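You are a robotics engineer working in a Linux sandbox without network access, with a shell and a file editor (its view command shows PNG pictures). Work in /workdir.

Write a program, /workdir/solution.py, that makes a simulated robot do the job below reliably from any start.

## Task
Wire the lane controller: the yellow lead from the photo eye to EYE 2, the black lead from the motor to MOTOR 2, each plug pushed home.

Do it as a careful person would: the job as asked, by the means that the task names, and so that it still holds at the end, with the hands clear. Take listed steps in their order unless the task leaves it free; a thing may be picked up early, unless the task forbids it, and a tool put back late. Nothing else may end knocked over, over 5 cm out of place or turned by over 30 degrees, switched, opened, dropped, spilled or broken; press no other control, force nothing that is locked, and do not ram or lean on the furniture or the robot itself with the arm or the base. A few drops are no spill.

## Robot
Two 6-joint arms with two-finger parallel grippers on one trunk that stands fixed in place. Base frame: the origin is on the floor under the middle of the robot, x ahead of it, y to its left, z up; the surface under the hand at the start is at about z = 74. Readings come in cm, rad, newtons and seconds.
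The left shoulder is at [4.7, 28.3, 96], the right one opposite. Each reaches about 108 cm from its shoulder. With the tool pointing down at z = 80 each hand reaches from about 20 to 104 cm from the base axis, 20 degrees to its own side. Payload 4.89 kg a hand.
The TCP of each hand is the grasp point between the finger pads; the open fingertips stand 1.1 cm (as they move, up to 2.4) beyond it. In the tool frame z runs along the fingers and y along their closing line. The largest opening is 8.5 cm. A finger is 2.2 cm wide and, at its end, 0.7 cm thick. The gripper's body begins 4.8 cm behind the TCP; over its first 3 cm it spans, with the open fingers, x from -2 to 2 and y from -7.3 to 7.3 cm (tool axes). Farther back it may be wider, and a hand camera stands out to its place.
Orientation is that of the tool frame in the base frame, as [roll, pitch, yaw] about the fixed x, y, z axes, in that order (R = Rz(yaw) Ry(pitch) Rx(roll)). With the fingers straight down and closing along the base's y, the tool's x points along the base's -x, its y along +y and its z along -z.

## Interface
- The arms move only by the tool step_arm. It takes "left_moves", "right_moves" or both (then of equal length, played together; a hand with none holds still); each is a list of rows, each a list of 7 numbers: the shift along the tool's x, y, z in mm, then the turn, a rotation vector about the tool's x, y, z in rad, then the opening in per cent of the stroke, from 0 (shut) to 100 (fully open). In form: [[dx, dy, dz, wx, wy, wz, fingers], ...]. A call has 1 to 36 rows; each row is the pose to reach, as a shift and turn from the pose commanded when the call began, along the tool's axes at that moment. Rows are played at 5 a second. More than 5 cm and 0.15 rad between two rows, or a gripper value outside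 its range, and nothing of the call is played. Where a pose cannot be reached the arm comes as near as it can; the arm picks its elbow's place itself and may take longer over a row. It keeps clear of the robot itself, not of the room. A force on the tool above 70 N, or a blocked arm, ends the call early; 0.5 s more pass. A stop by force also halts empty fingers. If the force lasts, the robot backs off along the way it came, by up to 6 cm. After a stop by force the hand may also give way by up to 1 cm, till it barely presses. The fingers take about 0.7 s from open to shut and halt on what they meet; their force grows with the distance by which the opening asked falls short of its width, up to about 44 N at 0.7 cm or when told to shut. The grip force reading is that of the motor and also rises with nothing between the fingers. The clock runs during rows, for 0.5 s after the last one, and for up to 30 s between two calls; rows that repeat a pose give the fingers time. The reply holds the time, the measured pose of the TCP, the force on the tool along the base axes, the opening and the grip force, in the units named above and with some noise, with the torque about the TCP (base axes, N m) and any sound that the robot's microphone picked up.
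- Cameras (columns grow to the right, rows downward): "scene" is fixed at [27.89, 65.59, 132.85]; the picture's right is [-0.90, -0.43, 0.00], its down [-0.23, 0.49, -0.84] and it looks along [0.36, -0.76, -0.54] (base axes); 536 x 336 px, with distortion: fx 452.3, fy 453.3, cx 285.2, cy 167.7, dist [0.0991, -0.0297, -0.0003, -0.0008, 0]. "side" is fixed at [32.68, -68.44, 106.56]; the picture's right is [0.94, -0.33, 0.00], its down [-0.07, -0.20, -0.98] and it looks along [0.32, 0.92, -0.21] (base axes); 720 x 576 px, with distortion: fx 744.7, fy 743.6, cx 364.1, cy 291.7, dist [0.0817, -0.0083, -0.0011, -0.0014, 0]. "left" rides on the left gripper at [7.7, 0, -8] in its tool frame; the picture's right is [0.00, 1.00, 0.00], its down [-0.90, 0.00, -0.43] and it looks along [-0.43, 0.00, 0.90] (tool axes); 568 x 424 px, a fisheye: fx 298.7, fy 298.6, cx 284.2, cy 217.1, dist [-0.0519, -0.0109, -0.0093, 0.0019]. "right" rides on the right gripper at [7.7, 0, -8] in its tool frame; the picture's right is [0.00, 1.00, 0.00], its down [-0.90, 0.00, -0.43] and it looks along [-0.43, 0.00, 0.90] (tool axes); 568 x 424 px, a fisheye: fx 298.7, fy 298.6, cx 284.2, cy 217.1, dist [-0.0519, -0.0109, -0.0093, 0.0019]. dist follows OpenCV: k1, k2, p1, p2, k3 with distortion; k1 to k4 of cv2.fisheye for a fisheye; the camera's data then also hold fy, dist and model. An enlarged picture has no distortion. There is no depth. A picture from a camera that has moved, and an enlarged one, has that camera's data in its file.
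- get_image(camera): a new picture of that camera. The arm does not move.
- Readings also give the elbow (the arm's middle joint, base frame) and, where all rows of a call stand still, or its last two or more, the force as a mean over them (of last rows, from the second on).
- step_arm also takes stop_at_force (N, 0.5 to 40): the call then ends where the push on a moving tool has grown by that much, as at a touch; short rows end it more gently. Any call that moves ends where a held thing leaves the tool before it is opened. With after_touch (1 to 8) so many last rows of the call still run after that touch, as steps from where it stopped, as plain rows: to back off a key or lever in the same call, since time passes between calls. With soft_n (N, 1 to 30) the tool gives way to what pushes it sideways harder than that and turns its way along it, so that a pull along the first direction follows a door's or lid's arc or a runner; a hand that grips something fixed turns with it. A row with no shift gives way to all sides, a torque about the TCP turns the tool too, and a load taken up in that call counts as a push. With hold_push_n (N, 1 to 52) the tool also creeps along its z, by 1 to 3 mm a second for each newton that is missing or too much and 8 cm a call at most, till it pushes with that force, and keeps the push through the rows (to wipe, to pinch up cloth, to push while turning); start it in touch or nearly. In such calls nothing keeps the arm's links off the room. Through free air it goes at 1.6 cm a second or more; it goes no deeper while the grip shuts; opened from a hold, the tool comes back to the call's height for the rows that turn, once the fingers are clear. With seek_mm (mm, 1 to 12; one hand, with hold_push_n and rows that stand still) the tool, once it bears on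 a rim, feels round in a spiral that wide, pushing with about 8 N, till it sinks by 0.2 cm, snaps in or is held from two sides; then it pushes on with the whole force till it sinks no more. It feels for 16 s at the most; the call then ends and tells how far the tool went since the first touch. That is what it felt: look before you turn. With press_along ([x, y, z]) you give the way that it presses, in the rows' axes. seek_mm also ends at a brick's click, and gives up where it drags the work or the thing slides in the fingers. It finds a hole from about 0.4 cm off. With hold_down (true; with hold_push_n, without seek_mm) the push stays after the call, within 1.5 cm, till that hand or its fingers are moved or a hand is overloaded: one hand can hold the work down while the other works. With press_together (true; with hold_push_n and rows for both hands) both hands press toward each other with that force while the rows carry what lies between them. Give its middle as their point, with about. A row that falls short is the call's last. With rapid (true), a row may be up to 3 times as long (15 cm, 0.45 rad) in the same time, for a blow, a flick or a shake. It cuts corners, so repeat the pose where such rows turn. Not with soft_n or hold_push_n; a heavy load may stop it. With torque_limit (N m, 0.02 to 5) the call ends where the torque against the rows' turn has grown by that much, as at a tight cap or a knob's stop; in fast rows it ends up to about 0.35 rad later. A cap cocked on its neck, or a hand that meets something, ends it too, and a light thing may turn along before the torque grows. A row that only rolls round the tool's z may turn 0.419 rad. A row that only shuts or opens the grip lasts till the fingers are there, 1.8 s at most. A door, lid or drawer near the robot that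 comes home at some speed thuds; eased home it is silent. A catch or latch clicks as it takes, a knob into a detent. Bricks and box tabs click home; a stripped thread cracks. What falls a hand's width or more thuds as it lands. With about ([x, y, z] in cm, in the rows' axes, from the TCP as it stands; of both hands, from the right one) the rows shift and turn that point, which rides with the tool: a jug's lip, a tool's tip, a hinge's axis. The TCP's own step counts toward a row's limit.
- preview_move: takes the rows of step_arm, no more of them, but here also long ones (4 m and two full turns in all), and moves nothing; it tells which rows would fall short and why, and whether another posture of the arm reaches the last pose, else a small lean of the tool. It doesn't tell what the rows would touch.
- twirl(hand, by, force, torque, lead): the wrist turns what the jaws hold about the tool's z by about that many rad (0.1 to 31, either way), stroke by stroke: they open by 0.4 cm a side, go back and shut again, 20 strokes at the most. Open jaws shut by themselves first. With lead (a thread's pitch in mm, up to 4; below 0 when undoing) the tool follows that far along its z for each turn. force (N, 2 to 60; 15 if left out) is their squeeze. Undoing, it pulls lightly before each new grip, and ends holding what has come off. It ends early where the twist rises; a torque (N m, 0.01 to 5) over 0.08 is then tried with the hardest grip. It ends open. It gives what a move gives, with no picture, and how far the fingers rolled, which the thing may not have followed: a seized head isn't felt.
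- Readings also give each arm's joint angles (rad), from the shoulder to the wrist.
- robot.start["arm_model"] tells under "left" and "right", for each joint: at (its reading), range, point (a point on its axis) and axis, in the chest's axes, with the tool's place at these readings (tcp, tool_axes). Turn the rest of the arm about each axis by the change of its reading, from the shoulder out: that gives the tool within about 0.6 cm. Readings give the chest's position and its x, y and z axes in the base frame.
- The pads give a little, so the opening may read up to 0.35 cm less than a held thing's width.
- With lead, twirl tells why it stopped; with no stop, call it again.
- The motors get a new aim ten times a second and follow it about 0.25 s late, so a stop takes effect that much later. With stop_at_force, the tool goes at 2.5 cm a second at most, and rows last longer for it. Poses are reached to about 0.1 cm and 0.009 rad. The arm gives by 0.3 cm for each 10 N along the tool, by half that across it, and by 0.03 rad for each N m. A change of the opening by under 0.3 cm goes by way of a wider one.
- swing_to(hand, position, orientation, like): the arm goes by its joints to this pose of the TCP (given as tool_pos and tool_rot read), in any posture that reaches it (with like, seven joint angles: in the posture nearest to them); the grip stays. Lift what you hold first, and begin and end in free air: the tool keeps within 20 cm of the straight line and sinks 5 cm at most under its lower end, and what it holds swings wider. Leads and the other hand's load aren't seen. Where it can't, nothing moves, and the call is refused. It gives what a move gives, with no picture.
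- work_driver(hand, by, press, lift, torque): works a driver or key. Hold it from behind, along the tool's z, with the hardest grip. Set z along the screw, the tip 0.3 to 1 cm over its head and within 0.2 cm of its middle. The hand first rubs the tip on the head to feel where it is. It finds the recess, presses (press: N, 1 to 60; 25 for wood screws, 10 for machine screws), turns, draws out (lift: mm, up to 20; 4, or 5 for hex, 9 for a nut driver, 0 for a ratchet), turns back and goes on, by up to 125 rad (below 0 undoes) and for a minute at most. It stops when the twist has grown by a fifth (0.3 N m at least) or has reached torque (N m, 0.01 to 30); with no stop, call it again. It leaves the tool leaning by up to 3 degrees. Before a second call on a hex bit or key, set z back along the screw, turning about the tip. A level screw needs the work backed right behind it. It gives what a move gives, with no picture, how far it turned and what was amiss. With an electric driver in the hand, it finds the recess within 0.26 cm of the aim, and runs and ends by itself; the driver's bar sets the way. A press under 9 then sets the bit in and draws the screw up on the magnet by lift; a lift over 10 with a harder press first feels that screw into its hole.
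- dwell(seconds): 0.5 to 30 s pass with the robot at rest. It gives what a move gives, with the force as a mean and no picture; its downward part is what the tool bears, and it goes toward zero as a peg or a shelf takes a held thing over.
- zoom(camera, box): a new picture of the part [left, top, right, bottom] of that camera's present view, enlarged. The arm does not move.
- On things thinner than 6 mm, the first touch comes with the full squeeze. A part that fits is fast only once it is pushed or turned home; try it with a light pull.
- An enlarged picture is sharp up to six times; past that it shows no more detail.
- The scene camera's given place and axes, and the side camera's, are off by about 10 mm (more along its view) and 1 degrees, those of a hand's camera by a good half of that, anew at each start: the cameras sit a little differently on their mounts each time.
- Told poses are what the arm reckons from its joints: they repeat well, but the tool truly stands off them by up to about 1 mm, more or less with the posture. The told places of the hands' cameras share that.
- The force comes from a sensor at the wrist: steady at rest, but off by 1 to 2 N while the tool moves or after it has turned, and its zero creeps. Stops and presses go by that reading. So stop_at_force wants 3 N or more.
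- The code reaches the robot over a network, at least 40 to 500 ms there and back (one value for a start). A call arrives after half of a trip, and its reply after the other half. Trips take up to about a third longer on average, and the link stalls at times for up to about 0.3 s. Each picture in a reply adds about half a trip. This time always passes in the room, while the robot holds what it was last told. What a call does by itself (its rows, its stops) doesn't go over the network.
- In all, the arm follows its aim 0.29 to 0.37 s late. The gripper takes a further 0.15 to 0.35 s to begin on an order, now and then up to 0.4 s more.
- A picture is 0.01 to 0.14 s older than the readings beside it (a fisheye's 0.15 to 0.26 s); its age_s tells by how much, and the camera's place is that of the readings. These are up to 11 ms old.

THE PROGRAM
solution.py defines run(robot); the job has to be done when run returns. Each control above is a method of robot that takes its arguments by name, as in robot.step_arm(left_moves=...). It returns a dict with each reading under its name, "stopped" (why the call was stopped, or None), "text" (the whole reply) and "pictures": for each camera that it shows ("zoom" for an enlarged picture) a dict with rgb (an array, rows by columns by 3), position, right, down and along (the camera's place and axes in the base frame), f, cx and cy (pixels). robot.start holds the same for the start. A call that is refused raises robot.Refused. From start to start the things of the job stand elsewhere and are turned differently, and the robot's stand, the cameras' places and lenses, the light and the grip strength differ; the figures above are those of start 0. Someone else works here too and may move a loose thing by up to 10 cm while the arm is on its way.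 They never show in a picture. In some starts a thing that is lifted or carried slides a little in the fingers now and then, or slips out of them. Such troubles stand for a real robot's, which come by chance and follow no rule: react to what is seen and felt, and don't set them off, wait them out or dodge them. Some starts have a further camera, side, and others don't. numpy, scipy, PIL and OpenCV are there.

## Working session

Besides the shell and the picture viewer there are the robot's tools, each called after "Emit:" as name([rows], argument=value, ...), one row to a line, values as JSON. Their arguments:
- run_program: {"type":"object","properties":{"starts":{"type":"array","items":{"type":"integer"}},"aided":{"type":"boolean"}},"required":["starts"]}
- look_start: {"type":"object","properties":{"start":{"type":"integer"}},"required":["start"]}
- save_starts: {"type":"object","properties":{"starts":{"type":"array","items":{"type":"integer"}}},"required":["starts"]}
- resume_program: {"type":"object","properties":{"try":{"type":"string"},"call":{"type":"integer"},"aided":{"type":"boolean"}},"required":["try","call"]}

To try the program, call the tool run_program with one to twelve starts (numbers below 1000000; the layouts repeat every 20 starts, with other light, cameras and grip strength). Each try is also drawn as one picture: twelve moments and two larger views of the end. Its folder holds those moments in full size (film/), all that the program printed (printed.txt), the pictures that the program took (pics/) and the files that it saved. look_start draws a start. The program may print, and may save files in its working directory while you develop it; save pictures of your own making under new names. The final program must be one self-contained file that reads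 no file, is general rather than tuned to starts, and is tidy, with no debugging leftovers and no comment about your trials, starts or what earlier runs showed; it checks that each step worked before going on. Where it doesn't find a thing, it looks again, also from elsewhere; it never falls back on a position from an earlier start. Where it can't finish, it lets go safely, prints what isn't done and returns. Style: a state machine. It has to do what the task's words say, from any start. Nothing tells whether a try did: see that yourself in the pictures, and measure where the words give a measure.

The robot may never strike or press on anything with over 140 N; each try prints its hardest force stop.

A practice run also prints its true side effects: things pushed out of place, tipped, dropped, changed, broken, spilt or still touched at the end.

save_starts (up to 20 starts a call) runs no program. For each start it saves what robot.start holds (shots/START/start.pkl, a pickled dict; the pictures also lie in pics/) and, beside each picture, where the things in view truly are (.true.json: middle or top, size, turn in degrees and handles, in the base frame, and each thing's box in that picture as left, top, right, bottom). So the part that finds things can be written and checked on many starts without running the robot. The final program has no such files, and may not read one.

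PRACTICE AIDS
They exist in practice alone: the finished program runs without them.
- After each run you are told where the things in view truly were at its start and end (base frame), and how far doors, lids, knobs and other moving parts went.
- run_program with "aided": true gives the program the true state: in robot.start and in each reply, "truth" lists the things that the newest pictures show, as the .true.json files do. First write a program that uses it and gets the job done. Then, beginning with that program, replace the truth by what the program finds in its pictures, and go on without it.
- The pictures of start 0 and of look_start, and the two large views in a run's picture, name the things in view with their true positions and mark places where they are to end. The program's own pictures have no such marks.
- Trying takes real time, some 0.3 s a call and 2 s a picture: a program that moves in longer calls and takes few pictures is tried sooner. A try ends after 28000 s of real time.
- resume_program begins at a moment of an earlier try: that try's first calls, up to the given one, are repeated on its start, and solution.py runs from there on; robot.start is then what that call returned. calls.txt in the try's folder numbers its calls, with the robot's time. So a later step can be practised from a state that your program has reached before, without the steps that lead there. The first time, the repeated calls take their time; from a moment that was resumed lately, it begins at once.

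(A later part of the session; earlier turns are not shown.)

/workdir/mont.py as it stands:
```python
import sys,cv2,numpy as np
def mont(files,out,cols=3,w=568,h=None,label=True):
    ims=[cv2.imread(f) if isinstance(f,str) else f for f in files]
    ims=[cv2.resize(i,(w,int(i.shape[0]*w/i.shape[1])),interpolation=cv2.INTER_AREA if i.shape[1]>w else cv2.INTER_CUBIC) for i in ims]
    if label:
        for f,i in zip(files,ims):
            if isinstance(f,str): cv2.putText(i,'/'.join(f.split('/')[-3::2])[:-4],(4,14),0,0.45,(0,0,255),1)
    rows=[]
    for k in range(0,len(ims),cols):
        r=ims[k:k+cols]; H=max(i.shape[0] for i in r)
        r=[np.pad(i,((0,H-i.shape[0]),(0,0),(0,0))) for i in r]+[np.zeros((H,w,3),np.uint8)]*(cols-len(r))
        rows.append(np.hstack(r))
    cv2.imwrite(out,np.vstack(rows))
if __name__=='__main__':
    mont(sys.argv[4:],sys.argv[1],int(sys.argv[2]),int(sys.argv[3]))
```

```bash
cd /workdir && cat footer.py && ls runs && ls runs/008_start2 runs/008_start11 | head -60
```

```text
# ======== development wrapper
import pickle as _pk, time as _time
_N=[0]; _LOG=[]; _R=[None]
def _draw(view,pose,tag,hidden=None):
    im=view.picture['rgb'][...,::-1].copy(); im=(255*(im/255.)**0.75).astype(np.uint8)
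    if hidden is not None: im[hidden>0]//=2
    _,px,_n=plug_outline(view,pose,hidden)
    for u,v in px: cv2.circle(im,(int(round(u*8)),int(round(v*8))),8,(0,0,255),-1,cv2.LINE_AA,3)
    cv2.putText(im,tag,(5,22),0,0.7,(255,255,255),2); _N[0]+=1
    cv2.imwrite('dbg_%03d.jpg'%_N[0],im)
def _fmt(p): return '%s rpy %s'%(p.p.round(2),Rotation.from_matrix(p.R).as_euler('xyz',degrees=True).round(1))
def _truth(p):
    T=[t for t in (_R[0].truth or []) if 'plug' in t['name']]
    if not T: return ''
    t=min(T,key=lambda t:np.linalg.norm(np.array(t['centre'])-p.p)); c=np.array(t['centre'])
    return ' | true %s yaw %s tilt %s ft %s err %s'%(t['centre'],t['yaw']+90,t['tilt'],t['foot_top_z'],(p([0.05 if 'yellow' in t['name'] else -0.125,0,0])-c).round(2))
_depth=[0]
def _wrap(name):
    f=globals()[name]
    def g(view,colour,*a,**k):
        _depth[0]+=1; t=_time.process_time()
        try: r=f(view,colour,*a,**k)
        finally: _depth[0]-=1
        if _depth[0]==0:
            hid=a[1] if name=='locate_held' else None
            _draw(view,r[0],'%d %s %.2f'%(_N[0]+1,name,r[1]),hid)
            ex=''
            if name=='locate_held':
                d=(a[0].inv()@r[0]).twist(); ex=' d %s %s'%(d[:3].round(2),np.degrees(d[3:]).round(1))
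            print('   #%d %s %s sup %.2f%s%s (%.1fs)'%(_N[0],name,_fmt(r[0]),r[1],ex,_truth(r[0]),_time.process_time()-t))
            _LOG.append((name,_N[0],view.picture,(view.pose.p,view.pose.R),colour,[(x.p,x.R) if isinstance(x,Pose) else x for x in a],(r[0].p,r[0].R),r[1],_R[0].truth))
        return r
    globals()[name]=g
for _n in('fit_plug','locate_plug','locate_held'): _wrap(_n)
_adj=adjust
def adjust(s,k):
    r=_adj(s,k); t=r[0].twist(); _LOG.append(('adjust',[(k.index(a),v.picture['position'],c) for a,v,c in s])); print('   adjust trim',t[:3].round(2),np.degrees(t[3:]).round(2),'misfit',r[2].round(1)); return r
_rd=read_digit
def read_digit(v,f):
    r=_rd(v,f); print('   digit',f.p[1].round(1),r,end=';'); return r
class _Rob:
    def __init__(s,r): s.r=r; s.start=r.start; s.Refused=r.Refused; s.truth=r.start.get('truth'); s.n=0; s.t=0
    def __getattr__(s,n):
        def f(**k):
            r=getattr(s.r,n)(**k); s.n+=1; s.truth=r.get('truth',s.truth); s.t=r.get('time',s.t)
            if n=='step_arm':
                h='left' if 'left_moves' in k else 'right'
                ex=[l for l in r['text'].split('\n') if not l.startswith(('left','right','chest','time'))]
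                F=np.array(r[h+'_contact_force'])
                if r['stopped'] or ex or np.linalg.norm(F)>4: print('   call',s.n,h,r[h+'_tool_pos'],'F',F,'w',r[h+'_width'],r['stopped'],ex)
            return r
        return f
def _state(name):
    f=getattr(Wiring,name)
    def g(self):
        print('[%s] call %d t %.0f'%(name,_R[0].n,_R[0].t),flush=True); return f(self)
    g.__name__=name; setattr(Wiring,name,g)
for _n in 'survey measure find grasp carry align insert push set_down check regrip inspect recover finish lost unroll drag'.split():
    if hasattr(Wiring,_n): _state(_n)
def run(robot):
    np.set_printoptions(suppress=True,linewidth=200)
    _N[0]=0; _LOG.clear(); _R[0]=_Rob(robot)
    try: Wiring(_R[0]).run()
    finally: _pk.dump(_LOG,open('fits.pkl','wb'))
002_start0
003_start0
004_start0
005_start0
006_start0
007_start0
008_start1
008_start11
008_start2
008_start4
008_start7
008_start8
runs/008_start11:
calls.txt
dbg_001.jpg
dbg_002.jpg
dbg_003.jpg
dbg_004.jpg
dbg_005.jpg
dbg_006.jpg
dbg_007.jpg
dbg_008.jpg
dbg_009.jpg
dbg_010.jpg
dbg_011.jpg
dbg_012.jpg
dbg_013.jpg
dbg_014.jpg
dbg_015.jpg
dbg_016.jpg
dbg_017.jpg
dbg_018.jpg
dbg_019.jpg
dbg_020.jpg
dbg_021.jpg
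dbg_022.jpg
dbg_023.jpg
dbg_024.jpg
dbg_025.jpg
dbg_026.jpg
dbg_027.jpg
dbg_028.jpg
dbg_029.jpg
dbg_030.jpg
dbg_031.jpg
dbg_032.jpg
dbg_033.jpg
dbg_034.jpg
dbg_035.jpg
dbg_036.jpg
dbg_037.jpg
dbg_038.jpg
dbg_039.jpg
dbg_040.jpg
dbg_041.jpg
dbg_042.jpg
dbg_043.jpg
dbg_044.jpg
dbg_045.jpg
dbg_046.jpg
dbg_047.jpg
film
film.png
fits.pkl
pics
printed.txt
solution.py

runs/008_start2:
calls.txt
dbg_001.jpg
dbg_002.jpg
```

View /workdir/runs/008_start2/film.png

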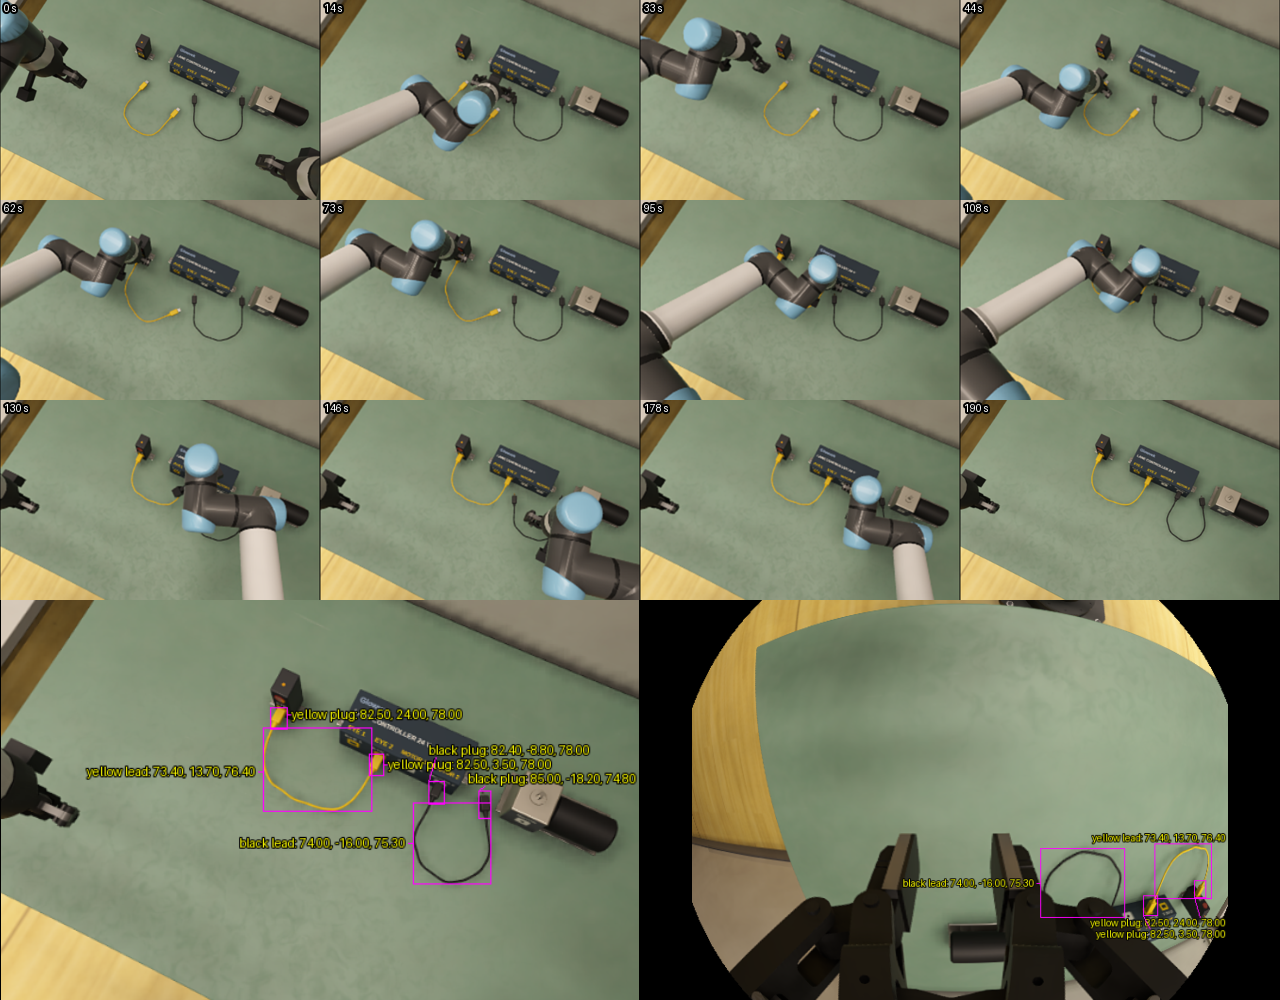

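View /workdir/runs/008_start11/film.png

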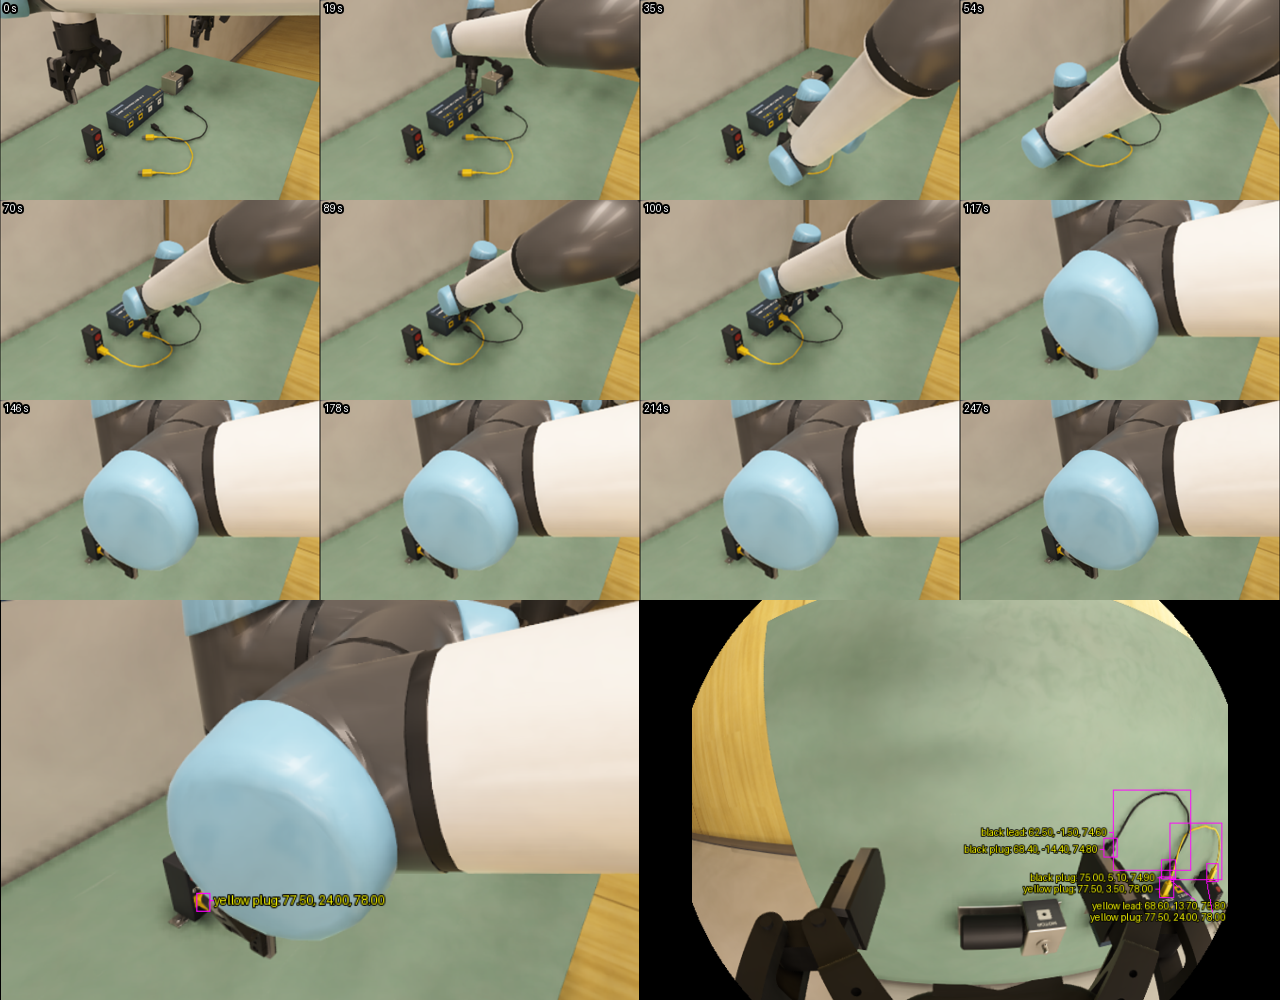

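```bash
cd /workdir && grep -v "^   call\|digit" runs/008_start2/printed.txt | cut -c1-220 | tail -50; ls runs/008_start2/pics | tail -30
```

```text
[push] call 34 t 55
pushed with 26 N to -0.07 cm from home, and it snapped in
[check] call 42 t 72
   #5 fit_plug [82.54 24.04 78.18] rpy [-0.3  0.   0.1] sup 0.75 | true [82.5, 24.0, 78.0] yaw 0.0 tilt 90 ft [77.2, 78.8] err [0.09 0.04 0.18] (0.0s)
the plug in the photo eye stands -0.04 cm from home
[find] call 44 t 73
   #6 locate_plug [70.02  3.21 74.93] rpy [ -0.2   0.  -40.2] sup 1.00 | true [70.1, 3.2, 74.8] yaw -40.0 tilt 90 ft [74.0, 75.6] err [-0.04 -0.02  0.13] (0.1s)
yellow plug for EYE 2 at [70.02  3.21 74.93], heading -40 deg
[grasp] call 47 t 76
   #7 fit_plug [70.13  3.17 74.93] rpy [ -0.2   0.  -40.3] sup 1.00 | true [70.1, 3.2, 74.8] yaw -40.0 tilt 90 ft [74.0, 75.6] err [ 0.07 -0.06  0.13] (0.0s)
[carry] call 51 t 86
[align] call 52 t 90
   #8 locate_held [73.65  3.54 78.08] rpy [ 1.1 -5.4  0.1] sup 0.70 d [-0.03  0.03 -0.1 ] [ 1.2 -5.4  0.1] | true [73.6, 3.5, 77.9] yaw 0.0 tilt 96 ft [76.8, 79.0] err [0.1  0.04 0.18] (0.7s)
[insert] call 53 t 90
[push] call 54 t 95
pushed with 27 N to -0.10 cm from home, and it snapped in
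[check] call 62 t 112
   #9 fit_plug [82.53  3.52 78.19] rpy [ 0.2 -0.1  0.1] sup 0.92 | true [82.5, 3.5, 78.0] yaw 0.0 tilt 90 ft [77.2, 78.8] err [0.08 0.02 0.19] (0.0s)
the plug in EYE 2 stands -0.05 cm from home
[measure] call 65 t 118
   adjust trim [0.19 0.49 0.52] [-0.03  0.26  0.27] misfit [0.7 0.7 0.3 0.3 0.5 0.4 0.6 1.5 0.5 1.3 1.2]
socket of MOTOR 2 at [84.06 -8.88 77.94], heading -0.0 deg
[find] call 82 t 141
   #10 locate_plug [ 85.24 -18.04  74.69] rpy [-0.8  0.4 23.7] sup 0.95 | true [85.1, -18.1, 74.8] yaw 24.0 tilt 90 ft [74.0, 75.6] err [ 0.03  0.01 -0.11] (0.1s)
   #11 locate_plug [77.98 -1.55 74.7 ] rpy [ 0.3  0.1 23.9] sup 0.71 | true [77.8, -1.6, 74.8] yaw 24.0 tilt 90 ft [74.0, 75.6] err [ 0.06 -0.   -0.1 ] (0.1s)
black plug for the motor at [ 85.24 -18.04  74.69], heading 24 deg
[grasp] call 86 t 144
gave up in grasp: no room to take the plug
[recover] call 86 t 144
[find] call 86 t 144
   #12 locate_plug [ 85.2  -18.04  74.72] rpy [-1.   0.5 23.7] sup 0.95 | true [85.1, -18.1, 74.8] yaw 24.0 tilt 90 ft [74.0, 75.6] err [-0.01  0.01 -0.08] (0.1s)
   #13 locate_plug [77.96 -1.56 74.73] rpy [ 0.2  0.1 23.9] sup 0.70 | true [77.8, -1.6, 74.8] yaw 24.0 tilt 90 ft [74.0, 75.6] err [ 0.05 -0.02 -0.07] (0.1s)
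black plug for MOTOR 2 at [77.96 -1.56 74.73], heading 24 deg
[grasp] call 90 t 148
   #14 fit_plug [78.12 -1.6  74.53] rpy [ 0.2 -1.5 23.8] sup 1.00 | true [77.8, -1.6, 74.8] yaw 24.0 tilt 90 ft [74.0, 75.6] err [ 0.21 -0.05 -0.27] (0.0s)
[carry] call 94 t 159
[align] call 95 t 162
   #15 locate_held [74.06 -8.98 78.04] rpy [0.2 0.9 0.4] sup 0.98 d [-0.05 -0.09  0.11] [0.2 0.7 0.2] | true [73.8, -8.9, 78.2] yaw 0.0 tilt 88 ft [77.3, 79.1] err [ 0.13 -0.08 -0.16] (0.6s)
[insert] call 96 t 162
[push] call 97 t 168
pushed with 26 N to -0.07 cm from home, and it snapped in
[check] call 105 t 184
   #16 fit_plug [82.6  -8.88 77.94] rpy [-0.1 -1.4 -0.2] sup 0.63 | true [82.4, -8.8, 78.0] yaw 0.0 tilt 89 ft [77.2, 78.9] err [ 0.07 -0.08 -0.06] (0.0s)
the plug in MOTOR 2 stands -0.03 cm from home
[inspect] call 107 t 185
[finish] call 107 t 185
yellow plug in the photo eye: home
yellow plug in EYE 2: home
black plug in the motor: NOT DONE
black plug in MOTOR 2: home
094_zoom.json
094_zoom.png
096_zoom.json
096_zoom.png
097_zoom.json
097_zoom.png
098_zoom.json
098_zoom.png
101_zoom.json
101_zoom.png
103_zoom.json
103_zoom.png
105_right.json
105_right.png
106_zoom.json
106_zoom.png
108_zoom.json
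108_zoom.png
110_right.json
110_right.png
111_zoom.json
111_zoom.png
112_zoom.json
112_zoom.png
114_zoom.json
114_zoom.png
119_zoom.json
119_zoom.png
132_zoom.json
132_zoom.png
```

```bash
cd /workdir && cat > lay.py <<'E'
import json,glob,numpy as np
for s in range(20):
    T={}
    for f in glob.glob(f'shots/{s}/**/*.true.json',recursive=True):
        d=json.load(open(f))
        for t in (d if isinstance(d,list) else d.get('things',d)):
            T[(t['name'],tuple(t['centre']))]=t
    if s==0:
        for k,t in T.items(): print(t)
    print(s,end=': ')
    c=[t for (n,_),t in T.items() if 'controller' in n]
    for (n,p),t in sorted(T.items()):
        if 'plug' in n: print(n[0],p,round(t['yaw']+90),end=' | ')
    print([ (t['centre']) for t in c])
E
python3 lay.py
```

```text
{'name': 'yellow lead', 'centre': [50.9, 19.0, 74.3], 'corners': [[45.9, 14.0, 74.2], [53.4, 8.4, 74.8], [61.3, 22.3, 74.8], [51.4, 25.6, 74.2]], 'top_z': 74.8, 'box': [173, 46, 305, 160]}
{'name': 'yellow plug', 'centre': [63.5, 21.1, 74.8], 'size': [1.8, 1.6, 5.5], 'yaw': -119.0, 'tilt': 90, 'foot_top_z': [74.0, 75.6], 'box': [256, 155, 279, 191]}
{'name': 'yellow plug', 'centre': [55.6, 7.1, 74.8], 'size': [1.8, 1.6, 5.5], 'yaw': -119.0, 'tilt': 90, 'foot_top_z': [74.0, 75.6], 'box': [160, 105, 182, 142]}
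{'name': 'black lead', 'centre': [57.8, -9.1, 74.3], 'corners': [[55.3, -2.9, 74.2], [55.5, -15.7, 74.2], [65.3, -18.1, 74.8], [65.3, -0.1, 74.8]], 'top_z': 74.8, 'box': [55, 106, 146, 192]}
{'name': 'black plug', 'centre': [67.7, -18.1, 74.8], 'size': [1.8, 1.6, 5.2], 'yaw': -90.0, 'tilt': 90, 'foot_top_z': [74.0, 75.6], 'box': [60, 190, 73, 216]}
{'name': 'black plug', 'centre': [67.7, -0.1, 74.8], 'size': [1.8, 1.6, 5.2], 'yaw': -90.0, 'tilt': 90, 'foot_top_z': [74.0, 75.6], 'box': [132, 186, 147, 216]}
0: b (67.7, -18.1, 74.8) 0 | b (67.7, -0.1, 74.8) 0 | y (55.6, 7.1, 74.8) -29 | y (63.5, 21.1, 74.8) -29 | []
1: b (59.9, 2.4, 74.8) 29 | b (68.5, -13.3, 74.8) 29 | y (63.9, 24.3, 74.8) 15 | y (68.0, 8.8, 74.8) 15 | []
2: b (77.8, -1.6, 74.8) 24 | b (85.1, -18.1, 74.8) 24 | y (69.8, 2.9, 74.8) -16 | y (74.1, 18.3, 74.8) -16 | []
3: b (71.0, -0.5, 74.8) 13 | b (75.0, -18.1, 74.8) 13 | y (65.6, 23.0, 74.8) 0 | y (65.7, 7.0, 74.8) 0 | []
4: b (61.0, 7.7, 74.8) 31 | b (70.2, -7.8, 74.8) 31 | y (61.3, 15.7, 74.8) -6 | y (63.0, 31.6, 74.8) -6 | []
5: b (71.2, -7.9, 74.8) 8 | b (73.7, -25.7, 74.8) 8 | y (68.0, 18.1, 74.8) 5 | y (69.4, 2.2, 74.8) 5 | []
6: b (57.9, 2.9, 74.8) 23 | b (64.8, -13.7, 74.8) 23 | y (66.7, 6.5, 74.8) -6 | y (68.4, 22.4, 74.8) -6 | []
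7: b (60.6, -21.4, 74.8) -9 | b (63.4, -3.6, 74.8) -9 | y (57.3, 8.2, 74.8) 1 | y (57.7, -7.9, 74.8) 1 | []
8: b (60.8, -9.8, 74.8) 38 | b (71.9, -24.0, 74.8) 38 | y (69.1, 4.0, 74.8) -28 | y (76.6, 18.2, 74.8) -28 | []
9: b (69.9, -23.0, 74.8) -15 | b (74.4, -5.6, 74.8) -15 | y (70.4, 18.6, 74.8) 22 | y (76.5, 3.8, 74.8) 22 | []
10: b (63.1, -0.5, 74.8) 13 | b (67.1, -18.0, 74.8) 13 | y (57.6, 24.5, 74.8) 13 | y (61.3, 8.9, 74.8) 13 | []
11: b (68.5, -14.7, 74.8) -15 | b (73.0, 2.6, 74.8) -14 | y (62.4, 21.4, 74.8) 35 | y (71.3, 8.3, 74.9) 35 | []
12: b (64.2, -27.3, 74.8) -13 | b (68.3, -9.8, 74.8) -13 | y (59.5, 7.0, 74.8) -33 | y (68.2, 20.4, 74.8) -33 | []
13: b (69.0, 3.1, 74.8) 25 | b (76.5, -13.2, 74.8) 25 | y (78.5, 2.9, 74.8) -15 | y (82.7, 18.3, 74.8) -15 | []
14: b (64.8, -21.0, 74.8) -13 | b (68.9, -3.5, 74.8) -13 | y (57.9, 21.8, 74.8) 27 | y (65.1, 7.5, 74.8) 27 | []
15: b (60.7, 0.6, 74.8) 7 | b (62.9, -17.3, 74.8) 7 | y (60.7, 5.7, 74.8) -23 | y (67.0, 20.4, 74.8) -23 | []
16: b (61.6, -19.6, 74.8) -2 | b (62.3, -1.6, 74.8) -2 | y (68.7, 7.4, 74.8) -7 | y (70.7, 23.3, 74.8) -7 | []
17: b (61.6, -15.9, 74.8) -13 | b (65.7, 1.6, 74.8) -13 | y (55.5, 6.5, 74.8) -22 | y (61.4, 21.4, 74.8) -22 | []
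18: b (67.3, 0.4, 74.8) 21 | b (73.8, -16.4, 74.8) 21 | y (68.6, 15.9, 74.8) -29 | y (76.4, 29.9, 74.8) -29 | []
19: b (61.4, -30.8, 74.8) -18 | b (67.0, -13.7, 74.8) -18 | y (52.3, -0.5, 74.8) -32 | y (60.8, 13.1, 74.8) -32 | []
```

```bash
cd /workdir && grep -v "digit" runs/008_start11/printed.txt | cut -c1-200 | sed -n 1,75p
```

```text
[survey] call 0 t 0
[measure] call 6 t 10
   adjust trim [ 0.07 -0.02  0.97] [-0.03  0.23 -0.22] misfit [0.9 0.5 0.3 0.4 0.3 0.3 0.7 0.4 0.3 0.5 0.6]
socket of EYE 2 at [78.99  3.61 77.99], heading -0.2 deg
[find] call 23 t 26
   #1 locate_plug [71.36  8.34 74.76] rpy [-0.2  1.  34.8] sup 1.00 | true [71.3, 8.3, 74.9] yaw 35.0 tilt 88 ft [73.9, 75.8] err [ 0.1   0.07 -0.14] (0.1s)
   #2 locate_plug [62.43 21.5  74.77] rpy [-0.7 -0.1 34.2] sup 1.00 | true [62.4, 21.4, 74.8] yaw 35.0 tilt 90 ft [74.0, 75.6] err [ 0.07  0.13 -0.03] (0.1s)
yellow plug for the photo eye at [62.43 21.5  74.77], heading 34 deg
[grasp] call 27 t 29
   #3 fit_plug [62.34 21.53 74.77] rpy [-0.1  0.2 34.4] sup 1.00 | true [62.4, 21.4, 74.8] yaw 35.0 tilt 90 ft [74.0, 75.6] err [-0.02  0.15 -0.03] (0.0s)
[carry] call 31 t 38
[align] call 32 t 41
   #4 locate_held [68.74 24.22 78.03] rpy [-0.3  0.1 -0.7] sup 0.69 d [0.   0.09 0.  ] [-0.1  0.2 -0.7] | true [68.7, 24.1, 78.1] yaw -1.0 tilt 90 ft [77.3, 78.9] err [ 0.09  0.12 -0.07] (0.7s)
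[insert] call 33 t 41
[push] call 34 t 46
   call 37 left [76.51, 24.0, 80.05] F [-9.9  0.5  0.5] w 1.8 None []
   call 38 left [76.98, 23.99, 80.01] F [-11.2   1.3   1.3] w 1.8 None ['heard: snap']
   call 39 left [77.07, 24.02, 79.99] F [-23.3   1.    2.9] w 1.8 None []
   call 40 left [77.16, 24.01, 79.98] F [-22.8   1.4   1.8] w 1.8 None []
   call 41 left [77.2, 24.01, 79.97] F [-23.2   1.1   1.8] w 1.8 None []
pushed with 23 N to -0.27 cm from home, and it snapped in
   call 42 left [77.17, 24.01, 79.95] F [-4.2  0.5 -2.5] w 1.8 None []
[check] call 44 t 64
   #5 fit_plug [77.52 24.09 77.96] rpy [ 0.1 -0.3  0.1] sup 0.83 | true [77.5, 24.0, 78.0] yaw 0.0 tilt 91 ft [77.2, 78.8] err [ 0.07  0.09 -0.04] (0.0s)
the plug in the photo eye stands -0.01 cm from home
[find] call 46 t 65
   #6 locate_plug [73.    7.76 74.76] rpy [ 0.1  1.3 11. ] sup 1.00 | true [73.0, 7.7, 74.9] yaw 11.0 tilt 86 ft [73.9, 75.9] err [ 0.05  0.07 -0.14] (0.1s)
yellow plug for EYE 2 at [73.    7.76 74.76], heading 11 deg
[grasp] call 49 t 67
   #7 fit_plug [73.01  7.81 74.84] rpy [-0.1  3.  10.5] sup 1.00 | true [73.0, 7.7, 74.9] yaw 11.0 tilt 86 ft [73.9, 75.9] err [ 0.06  0.12 -0.07] (0.0s)
[carry] call 53 t 75
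[align] call 54 t 78
   #8 locate_held [68.66  3.68 78.  ] rpy [ 0.2  0.2 -0.3] sup 0.70 d [-0.01  0.06 -0.01] [ 0.3  0.2 -0.2] | true [68.6, 3.6, 78.1] yaw 0.0 tilt 90 ft [77.2, 78.9] err [ 0.11  0.08 -0.1 ] (0.6s)
[insert] call 55 t 78
[push] call 56 t 83
   call 59 left [76.41, 3.55, 80.04] F [-9.5  1.3  1.5] w 1.8 None []
   call 60 left [76.89, 3.53, 80.02] F [-10.7   1.6   0.5] w 1.8 None ['heard: snap']
   call 61 left [76.98, 3.53, 80.0] F [-23.    3.2   2.2] w 1.8 None []
   call 62 left [77.01, 3.53, 79.99] F [-23.4   3.4   1.3] w 1.8 None []
pushed with 23 N to -0.19 cm from home, and it snapped in
   call 63 left [76.98, 3.54, 79.97] F [-4.7  1.5 -1.7] w 1.8 None []
[check] call 65 t 100
   #9 fit_plug [77.51  3.62 78.01] rpy [-0.2 -0.4  0.1] sup 0.71 | true [77.5, 3.5, 78.0] yaw 0.0 tilt 90 ft [77.2, 78.8] err [0.06 0.12 0.01] (0.0s)
the plug in EYE 2 stands -0.02 cm from home
[measure] call 68 t 105
   adjust trim [-0.78  0.43  0.34] [ 0.01 -0.79  0.23] misfit [1.  0.4 0.6 0.7 0.7 0.7 1.  0.4 0.4 0.8 0.6]
socket of MOTOR 2 at [78.86 -8.71 77.83], heading -0.1 deg
[find] call 85 t 122
   #10 locate_plug [ 68.42 -14.43  74.59] rpy [  0.    0.2 -26.8] sup 1.00 | true [68.4, -14.4, 74.8] yaw -27.0 tilt 90 ft [74.0, 75.6] err [-0.09  0.03 -0.21] (0.1s)
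   #11 locate_plug [ 75.33 -71.1   74.62] rpy [-0.1  0.3 90.2] sup 0.52 | true [68.4, -14.4, 74.8] yaw -27.0 tilt 90 ft [74.0, 75.6] err [  6.94 -56.82  -0.18] (0.1s)
black plug for the motor at [ 75.33 -71.1   74.62], heading 90 deg
[grasp] call 89 t 125
   call 90 right [75.3, -72.89, 80.99] F [-2.9  1.4  3.5] w 3.21 None []
   #12 fit_plug [ 75.33 -71.1   74.62] rpy [-0.1  0.3 90.2] sup 0.00 | true [68.4, -14.4, 74.8] yaw -27.0 tilt 90 ft [74.0, 75.6] err [  6.94 -56.82  -0.18] (0.0s)
the plug is not where it was
[find] call 91 t 131
   #13 locate_plug [ 68.42 -14.41  74.58] rpy [ -0.    0.2 -26.8] sup 1.00 | true [68.4, -14.4, 74.8] yaw -27.0 tilt 90 ft [74.0, 75.6] err [-0.09  0.05 -0.21] (0.1s)
   #14 locate_plug [ 75.31 -71.1   74.62] rpy [ 0.2 -0.1 87.4] sup 0.62 | true [68.4, -14.4, 74.8] yaw -27.0 tilt 90 ft [74.0, 75.6] err [  6.9  -56.82  -0.18] (0.1s)
black plug for the motor at [ 75.31 -71.1   74.62], heading 87 deg
[grasp] call 95 t 136
   call 96 right [75.18, -72.83, 80.96] F [-4.1  1.3  3.3] w 3.24 None []
   #15 fit_plug [ 75.31 -71.1   74.62] rpy [ 0.2 -0.1 87.4] sup 0.00 | true [68.4, -14.4, 74.8] yaw -27.0 tilt 90 ft [74.0, 75.6] err [  6.9  -56.82  -0.18] (0.0s)
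the plug is not where it was
[find] call 97 t 141
   #16 locate_plug [ 68.44 -14.42  74.59] rpy [  0.1   0.2 -26.8] sup 1.00 | true [68.4, -14.4, 74.8] yaw -27.0 tilt 90 ft [74.0, 75.6] err [-0.07  0.04 -0.21] (0.1s)
   #17 locate_plug [ 75.42 -71.06  74.62] rpy [ 0.2 -0.2 89.5] sup 0.61 | true [68.4, -14.4, 74.8] yaw -27.0 tilt 90 ft [74.0, 75.6] err [  7.02 -56.79  -0.18] (0.1s)
black plug for the motor at [ 75.42 -71.06  74.62], heading 90 deg
[grasp] call 101 t 146
   call 102 right [75.36, -72.85, 80.98] F [-3.2  2.1  3.2] w 3.21 None []
   #18 fit_plug [ 75.42 -71.06  74.62] rpy [ 0.2 -0.2 89.5] sup 0.00 | true [68.4, -14.4, 74.8] yaw -27.0 tilt 90 ft [74.0, 75.6] err [  7.02 -56.79  -0.18] (0.0s)
the plug is not where it was
[find] call 103 t 151
   #19 locate_plug [ 68.45 -14.43  74.59] rpy [ -0.2   0.3 -26.8] sup 1.00 | true [68.4, -14.4, 74.8] yaw -27.0 tilt 90 ft [74.0, 75.6] err [-0.06  0.02 -0.21] (0.1s)
   #20 locate_plug [ 75.36 -71.14  74.62] rpy [ 0.2 -0.1 88.7] sup 0.57 | true [68.4, -14.4, 74.8] yaw -27.0 tilt 90 ft [74.0, 75.6] err [  6.96 -56.87  -0.18] (0.1s)
black plug for the motor at [ 75.36 -71.14  74.62], heading 89 deg
```

```bash
cd /workdir && ls runs/008_start11/pics | grep -v json | tr '\n' ' ' | cut -c1-1500; echo; mkdir -p view; python3 mont.py view/a.png 3 500 runs/008_start11/dbg_011.jpg runs/008_start11/dbg_012.jpg $(ls runs/008_start11/pics/*_right.png | sed -n '3p;4p') runs/008_start11/dbg_046.jpg runs/008_start11/dbg_047.jpg; python3 - <<'E'
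import pickle
s=pickle.load(open('/workdir/shots/0/start.pkl','rb'))
for j in s['arm_model']['right']['joints'] if isinstance(s['arm_model']['right'],dict) and 'joints' in s['arm_model']['right'] else [s['arm_model']['right']]: print(j)
E
```

```text
000_left.png 000_right.png 000_scene.png 000_side.png 003_right.png 007_left.png 009_zoom.png 010_zoom.png 013_zoom.png 014_zoom.png 017_zoom.png 018_zoom.png 020_zoom.png 021_zoom.png 022_zoom.png 025_zoom.png 027_zoom.png 030_left.png 031_zoom.png 032_zoom.png 034_zoom.png 040_zoom.png 057_zoom.png 059_left.png 060_zoom.png 063_zoom.png 068_zoom.png 084_zoom.png 088_zoom.png 089_zoom.png 092_zoom.png 093_zoom.png 095_zoom.png 096_zoom.png 099_zoom.png 100_zoom.png 101_zoom.png 103_zoom.png 105_zoom.png 108_right.png 109_zoom.png 110_zoom.png 112_zoom.png 115_right.png 116_zoom.png 117_zoom.png 119_zoom.png 122_right.png 123_zoom.png 124_zoom.png 126_zoom.png 129_right.png 130_zoom.png 131_zoom.png 133_zoom.png 136_right.png 137_zoom.png 138_zoom.png 140_right.png 141_zoom.png 143_right.png 144_zoom.png 145_zoom.png 148_zoom.png 150_right.png 151_zoom.png 152_zoom.png 155_zoom.png 157_right.png 158_zoom.png 159_zoom.png 162_zoom.png 164_right.png 165_zoom.png 166_zoom.png 168_zoom.png 171_right.png 172_zoom.png 173_zoom.png 175_zoom.png 177_right.png 178_zoom.png 179_zoom.png 182_zoom.png 184_right.png 185_zoom.png 187_right.png 188_zoom.png 190_right.png 191_zoom.png 194_right.png 195_zoom.png 196_zoom.png 

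{'at': [0.27943, 0.13753, 0.0, 1.65963, 1.79717, 1.57115, 0.27978], 'range': [[-2.96706, 2.96706], [-1.65806, 1.95477], [0.0, 0.0], [0.03491, 2.86234], [-1.15192, 4.76475], [-2.96706, 2.96706], [-3.05433, 3.05433]], 'point': [[6.0, -42.0, 0.0], [2.19, -28.74, 0.0], [2.19, -28.74, 0.0], [11.41, -39.72, 42.1], [48.13, -29.19, 33.3], [44.63, -16.98, 33.3], [54.24, -14.23, 23.29]], 'axis': [[0.0, 0.0, 1.0], [-0.2758, 0.9612, 0.0], [0.0, 0.0, 0.0], [-0.2758, 0.9612, 0.0], [0.2758, -0.9612, 0.0], [-0.9612, -0.2758, 0.0002], [-0.0001, -0.0004, -1.0]], 'slides': [False, False, False, False, False, False, False], 'tcp': [54.24, -14.23, 9.09], 'tool_axes': [[-1.0, 0.0004, 0.0001], [0.0004, 1.0, -0.0004], [-0.0001, -0.0004, -1.0]]}
```

View /workdir/view/a.png

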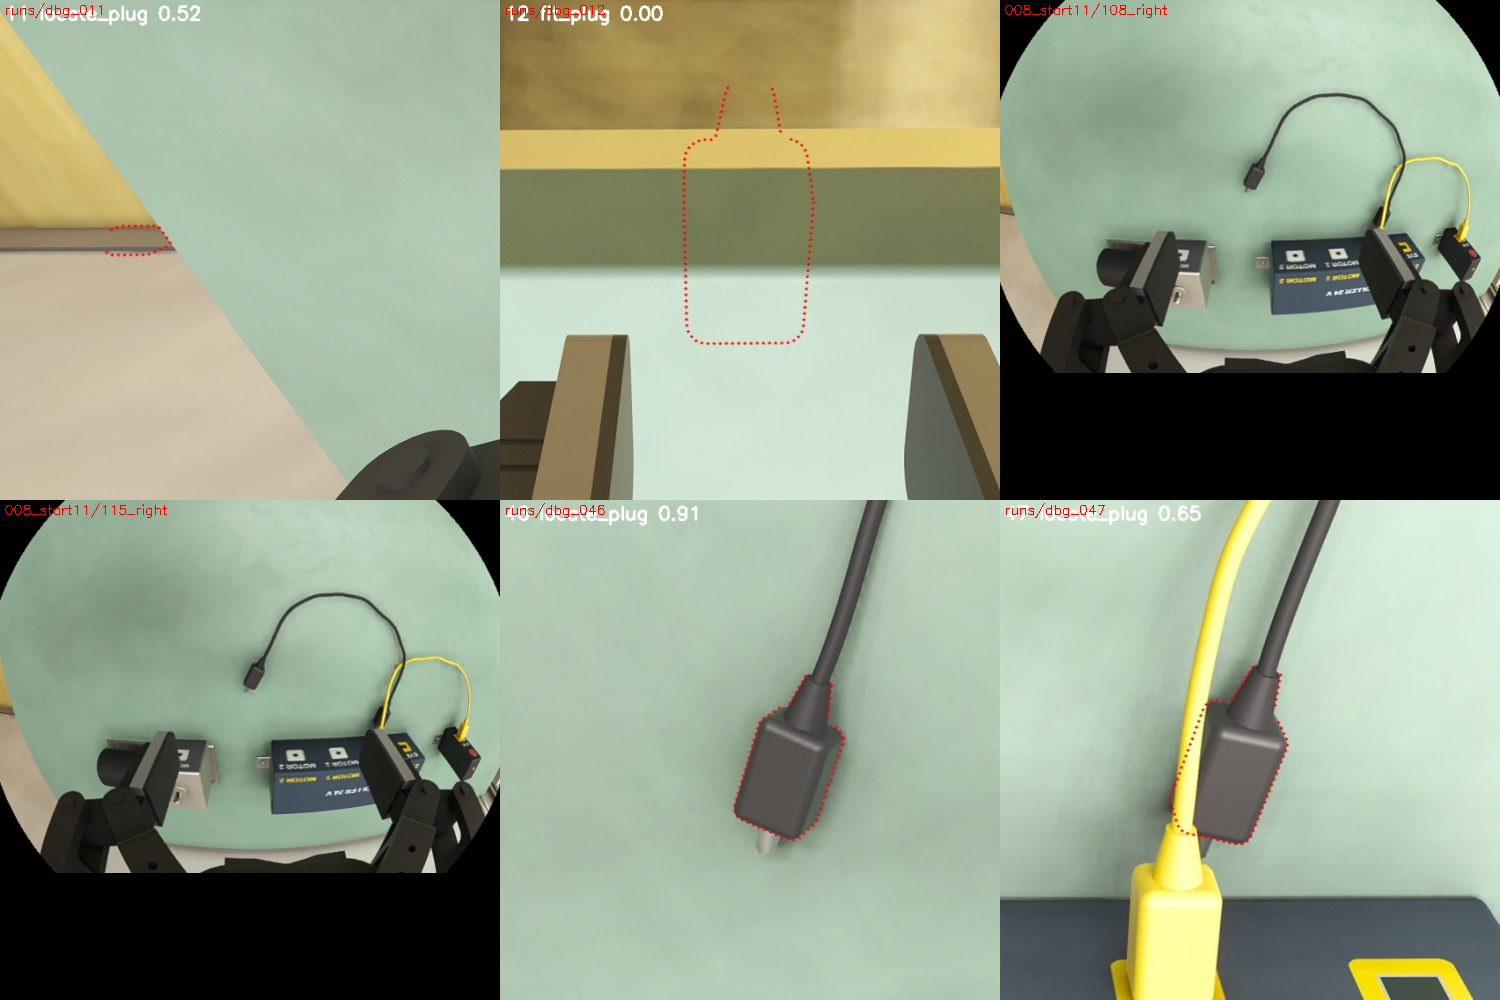

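```bash
cd /workdir && python3 mont.py view/a.png 3 500 runs/008_start11/dbg_00{1,2,3,4,6,8}.jpg
```

```text
(no output)
```

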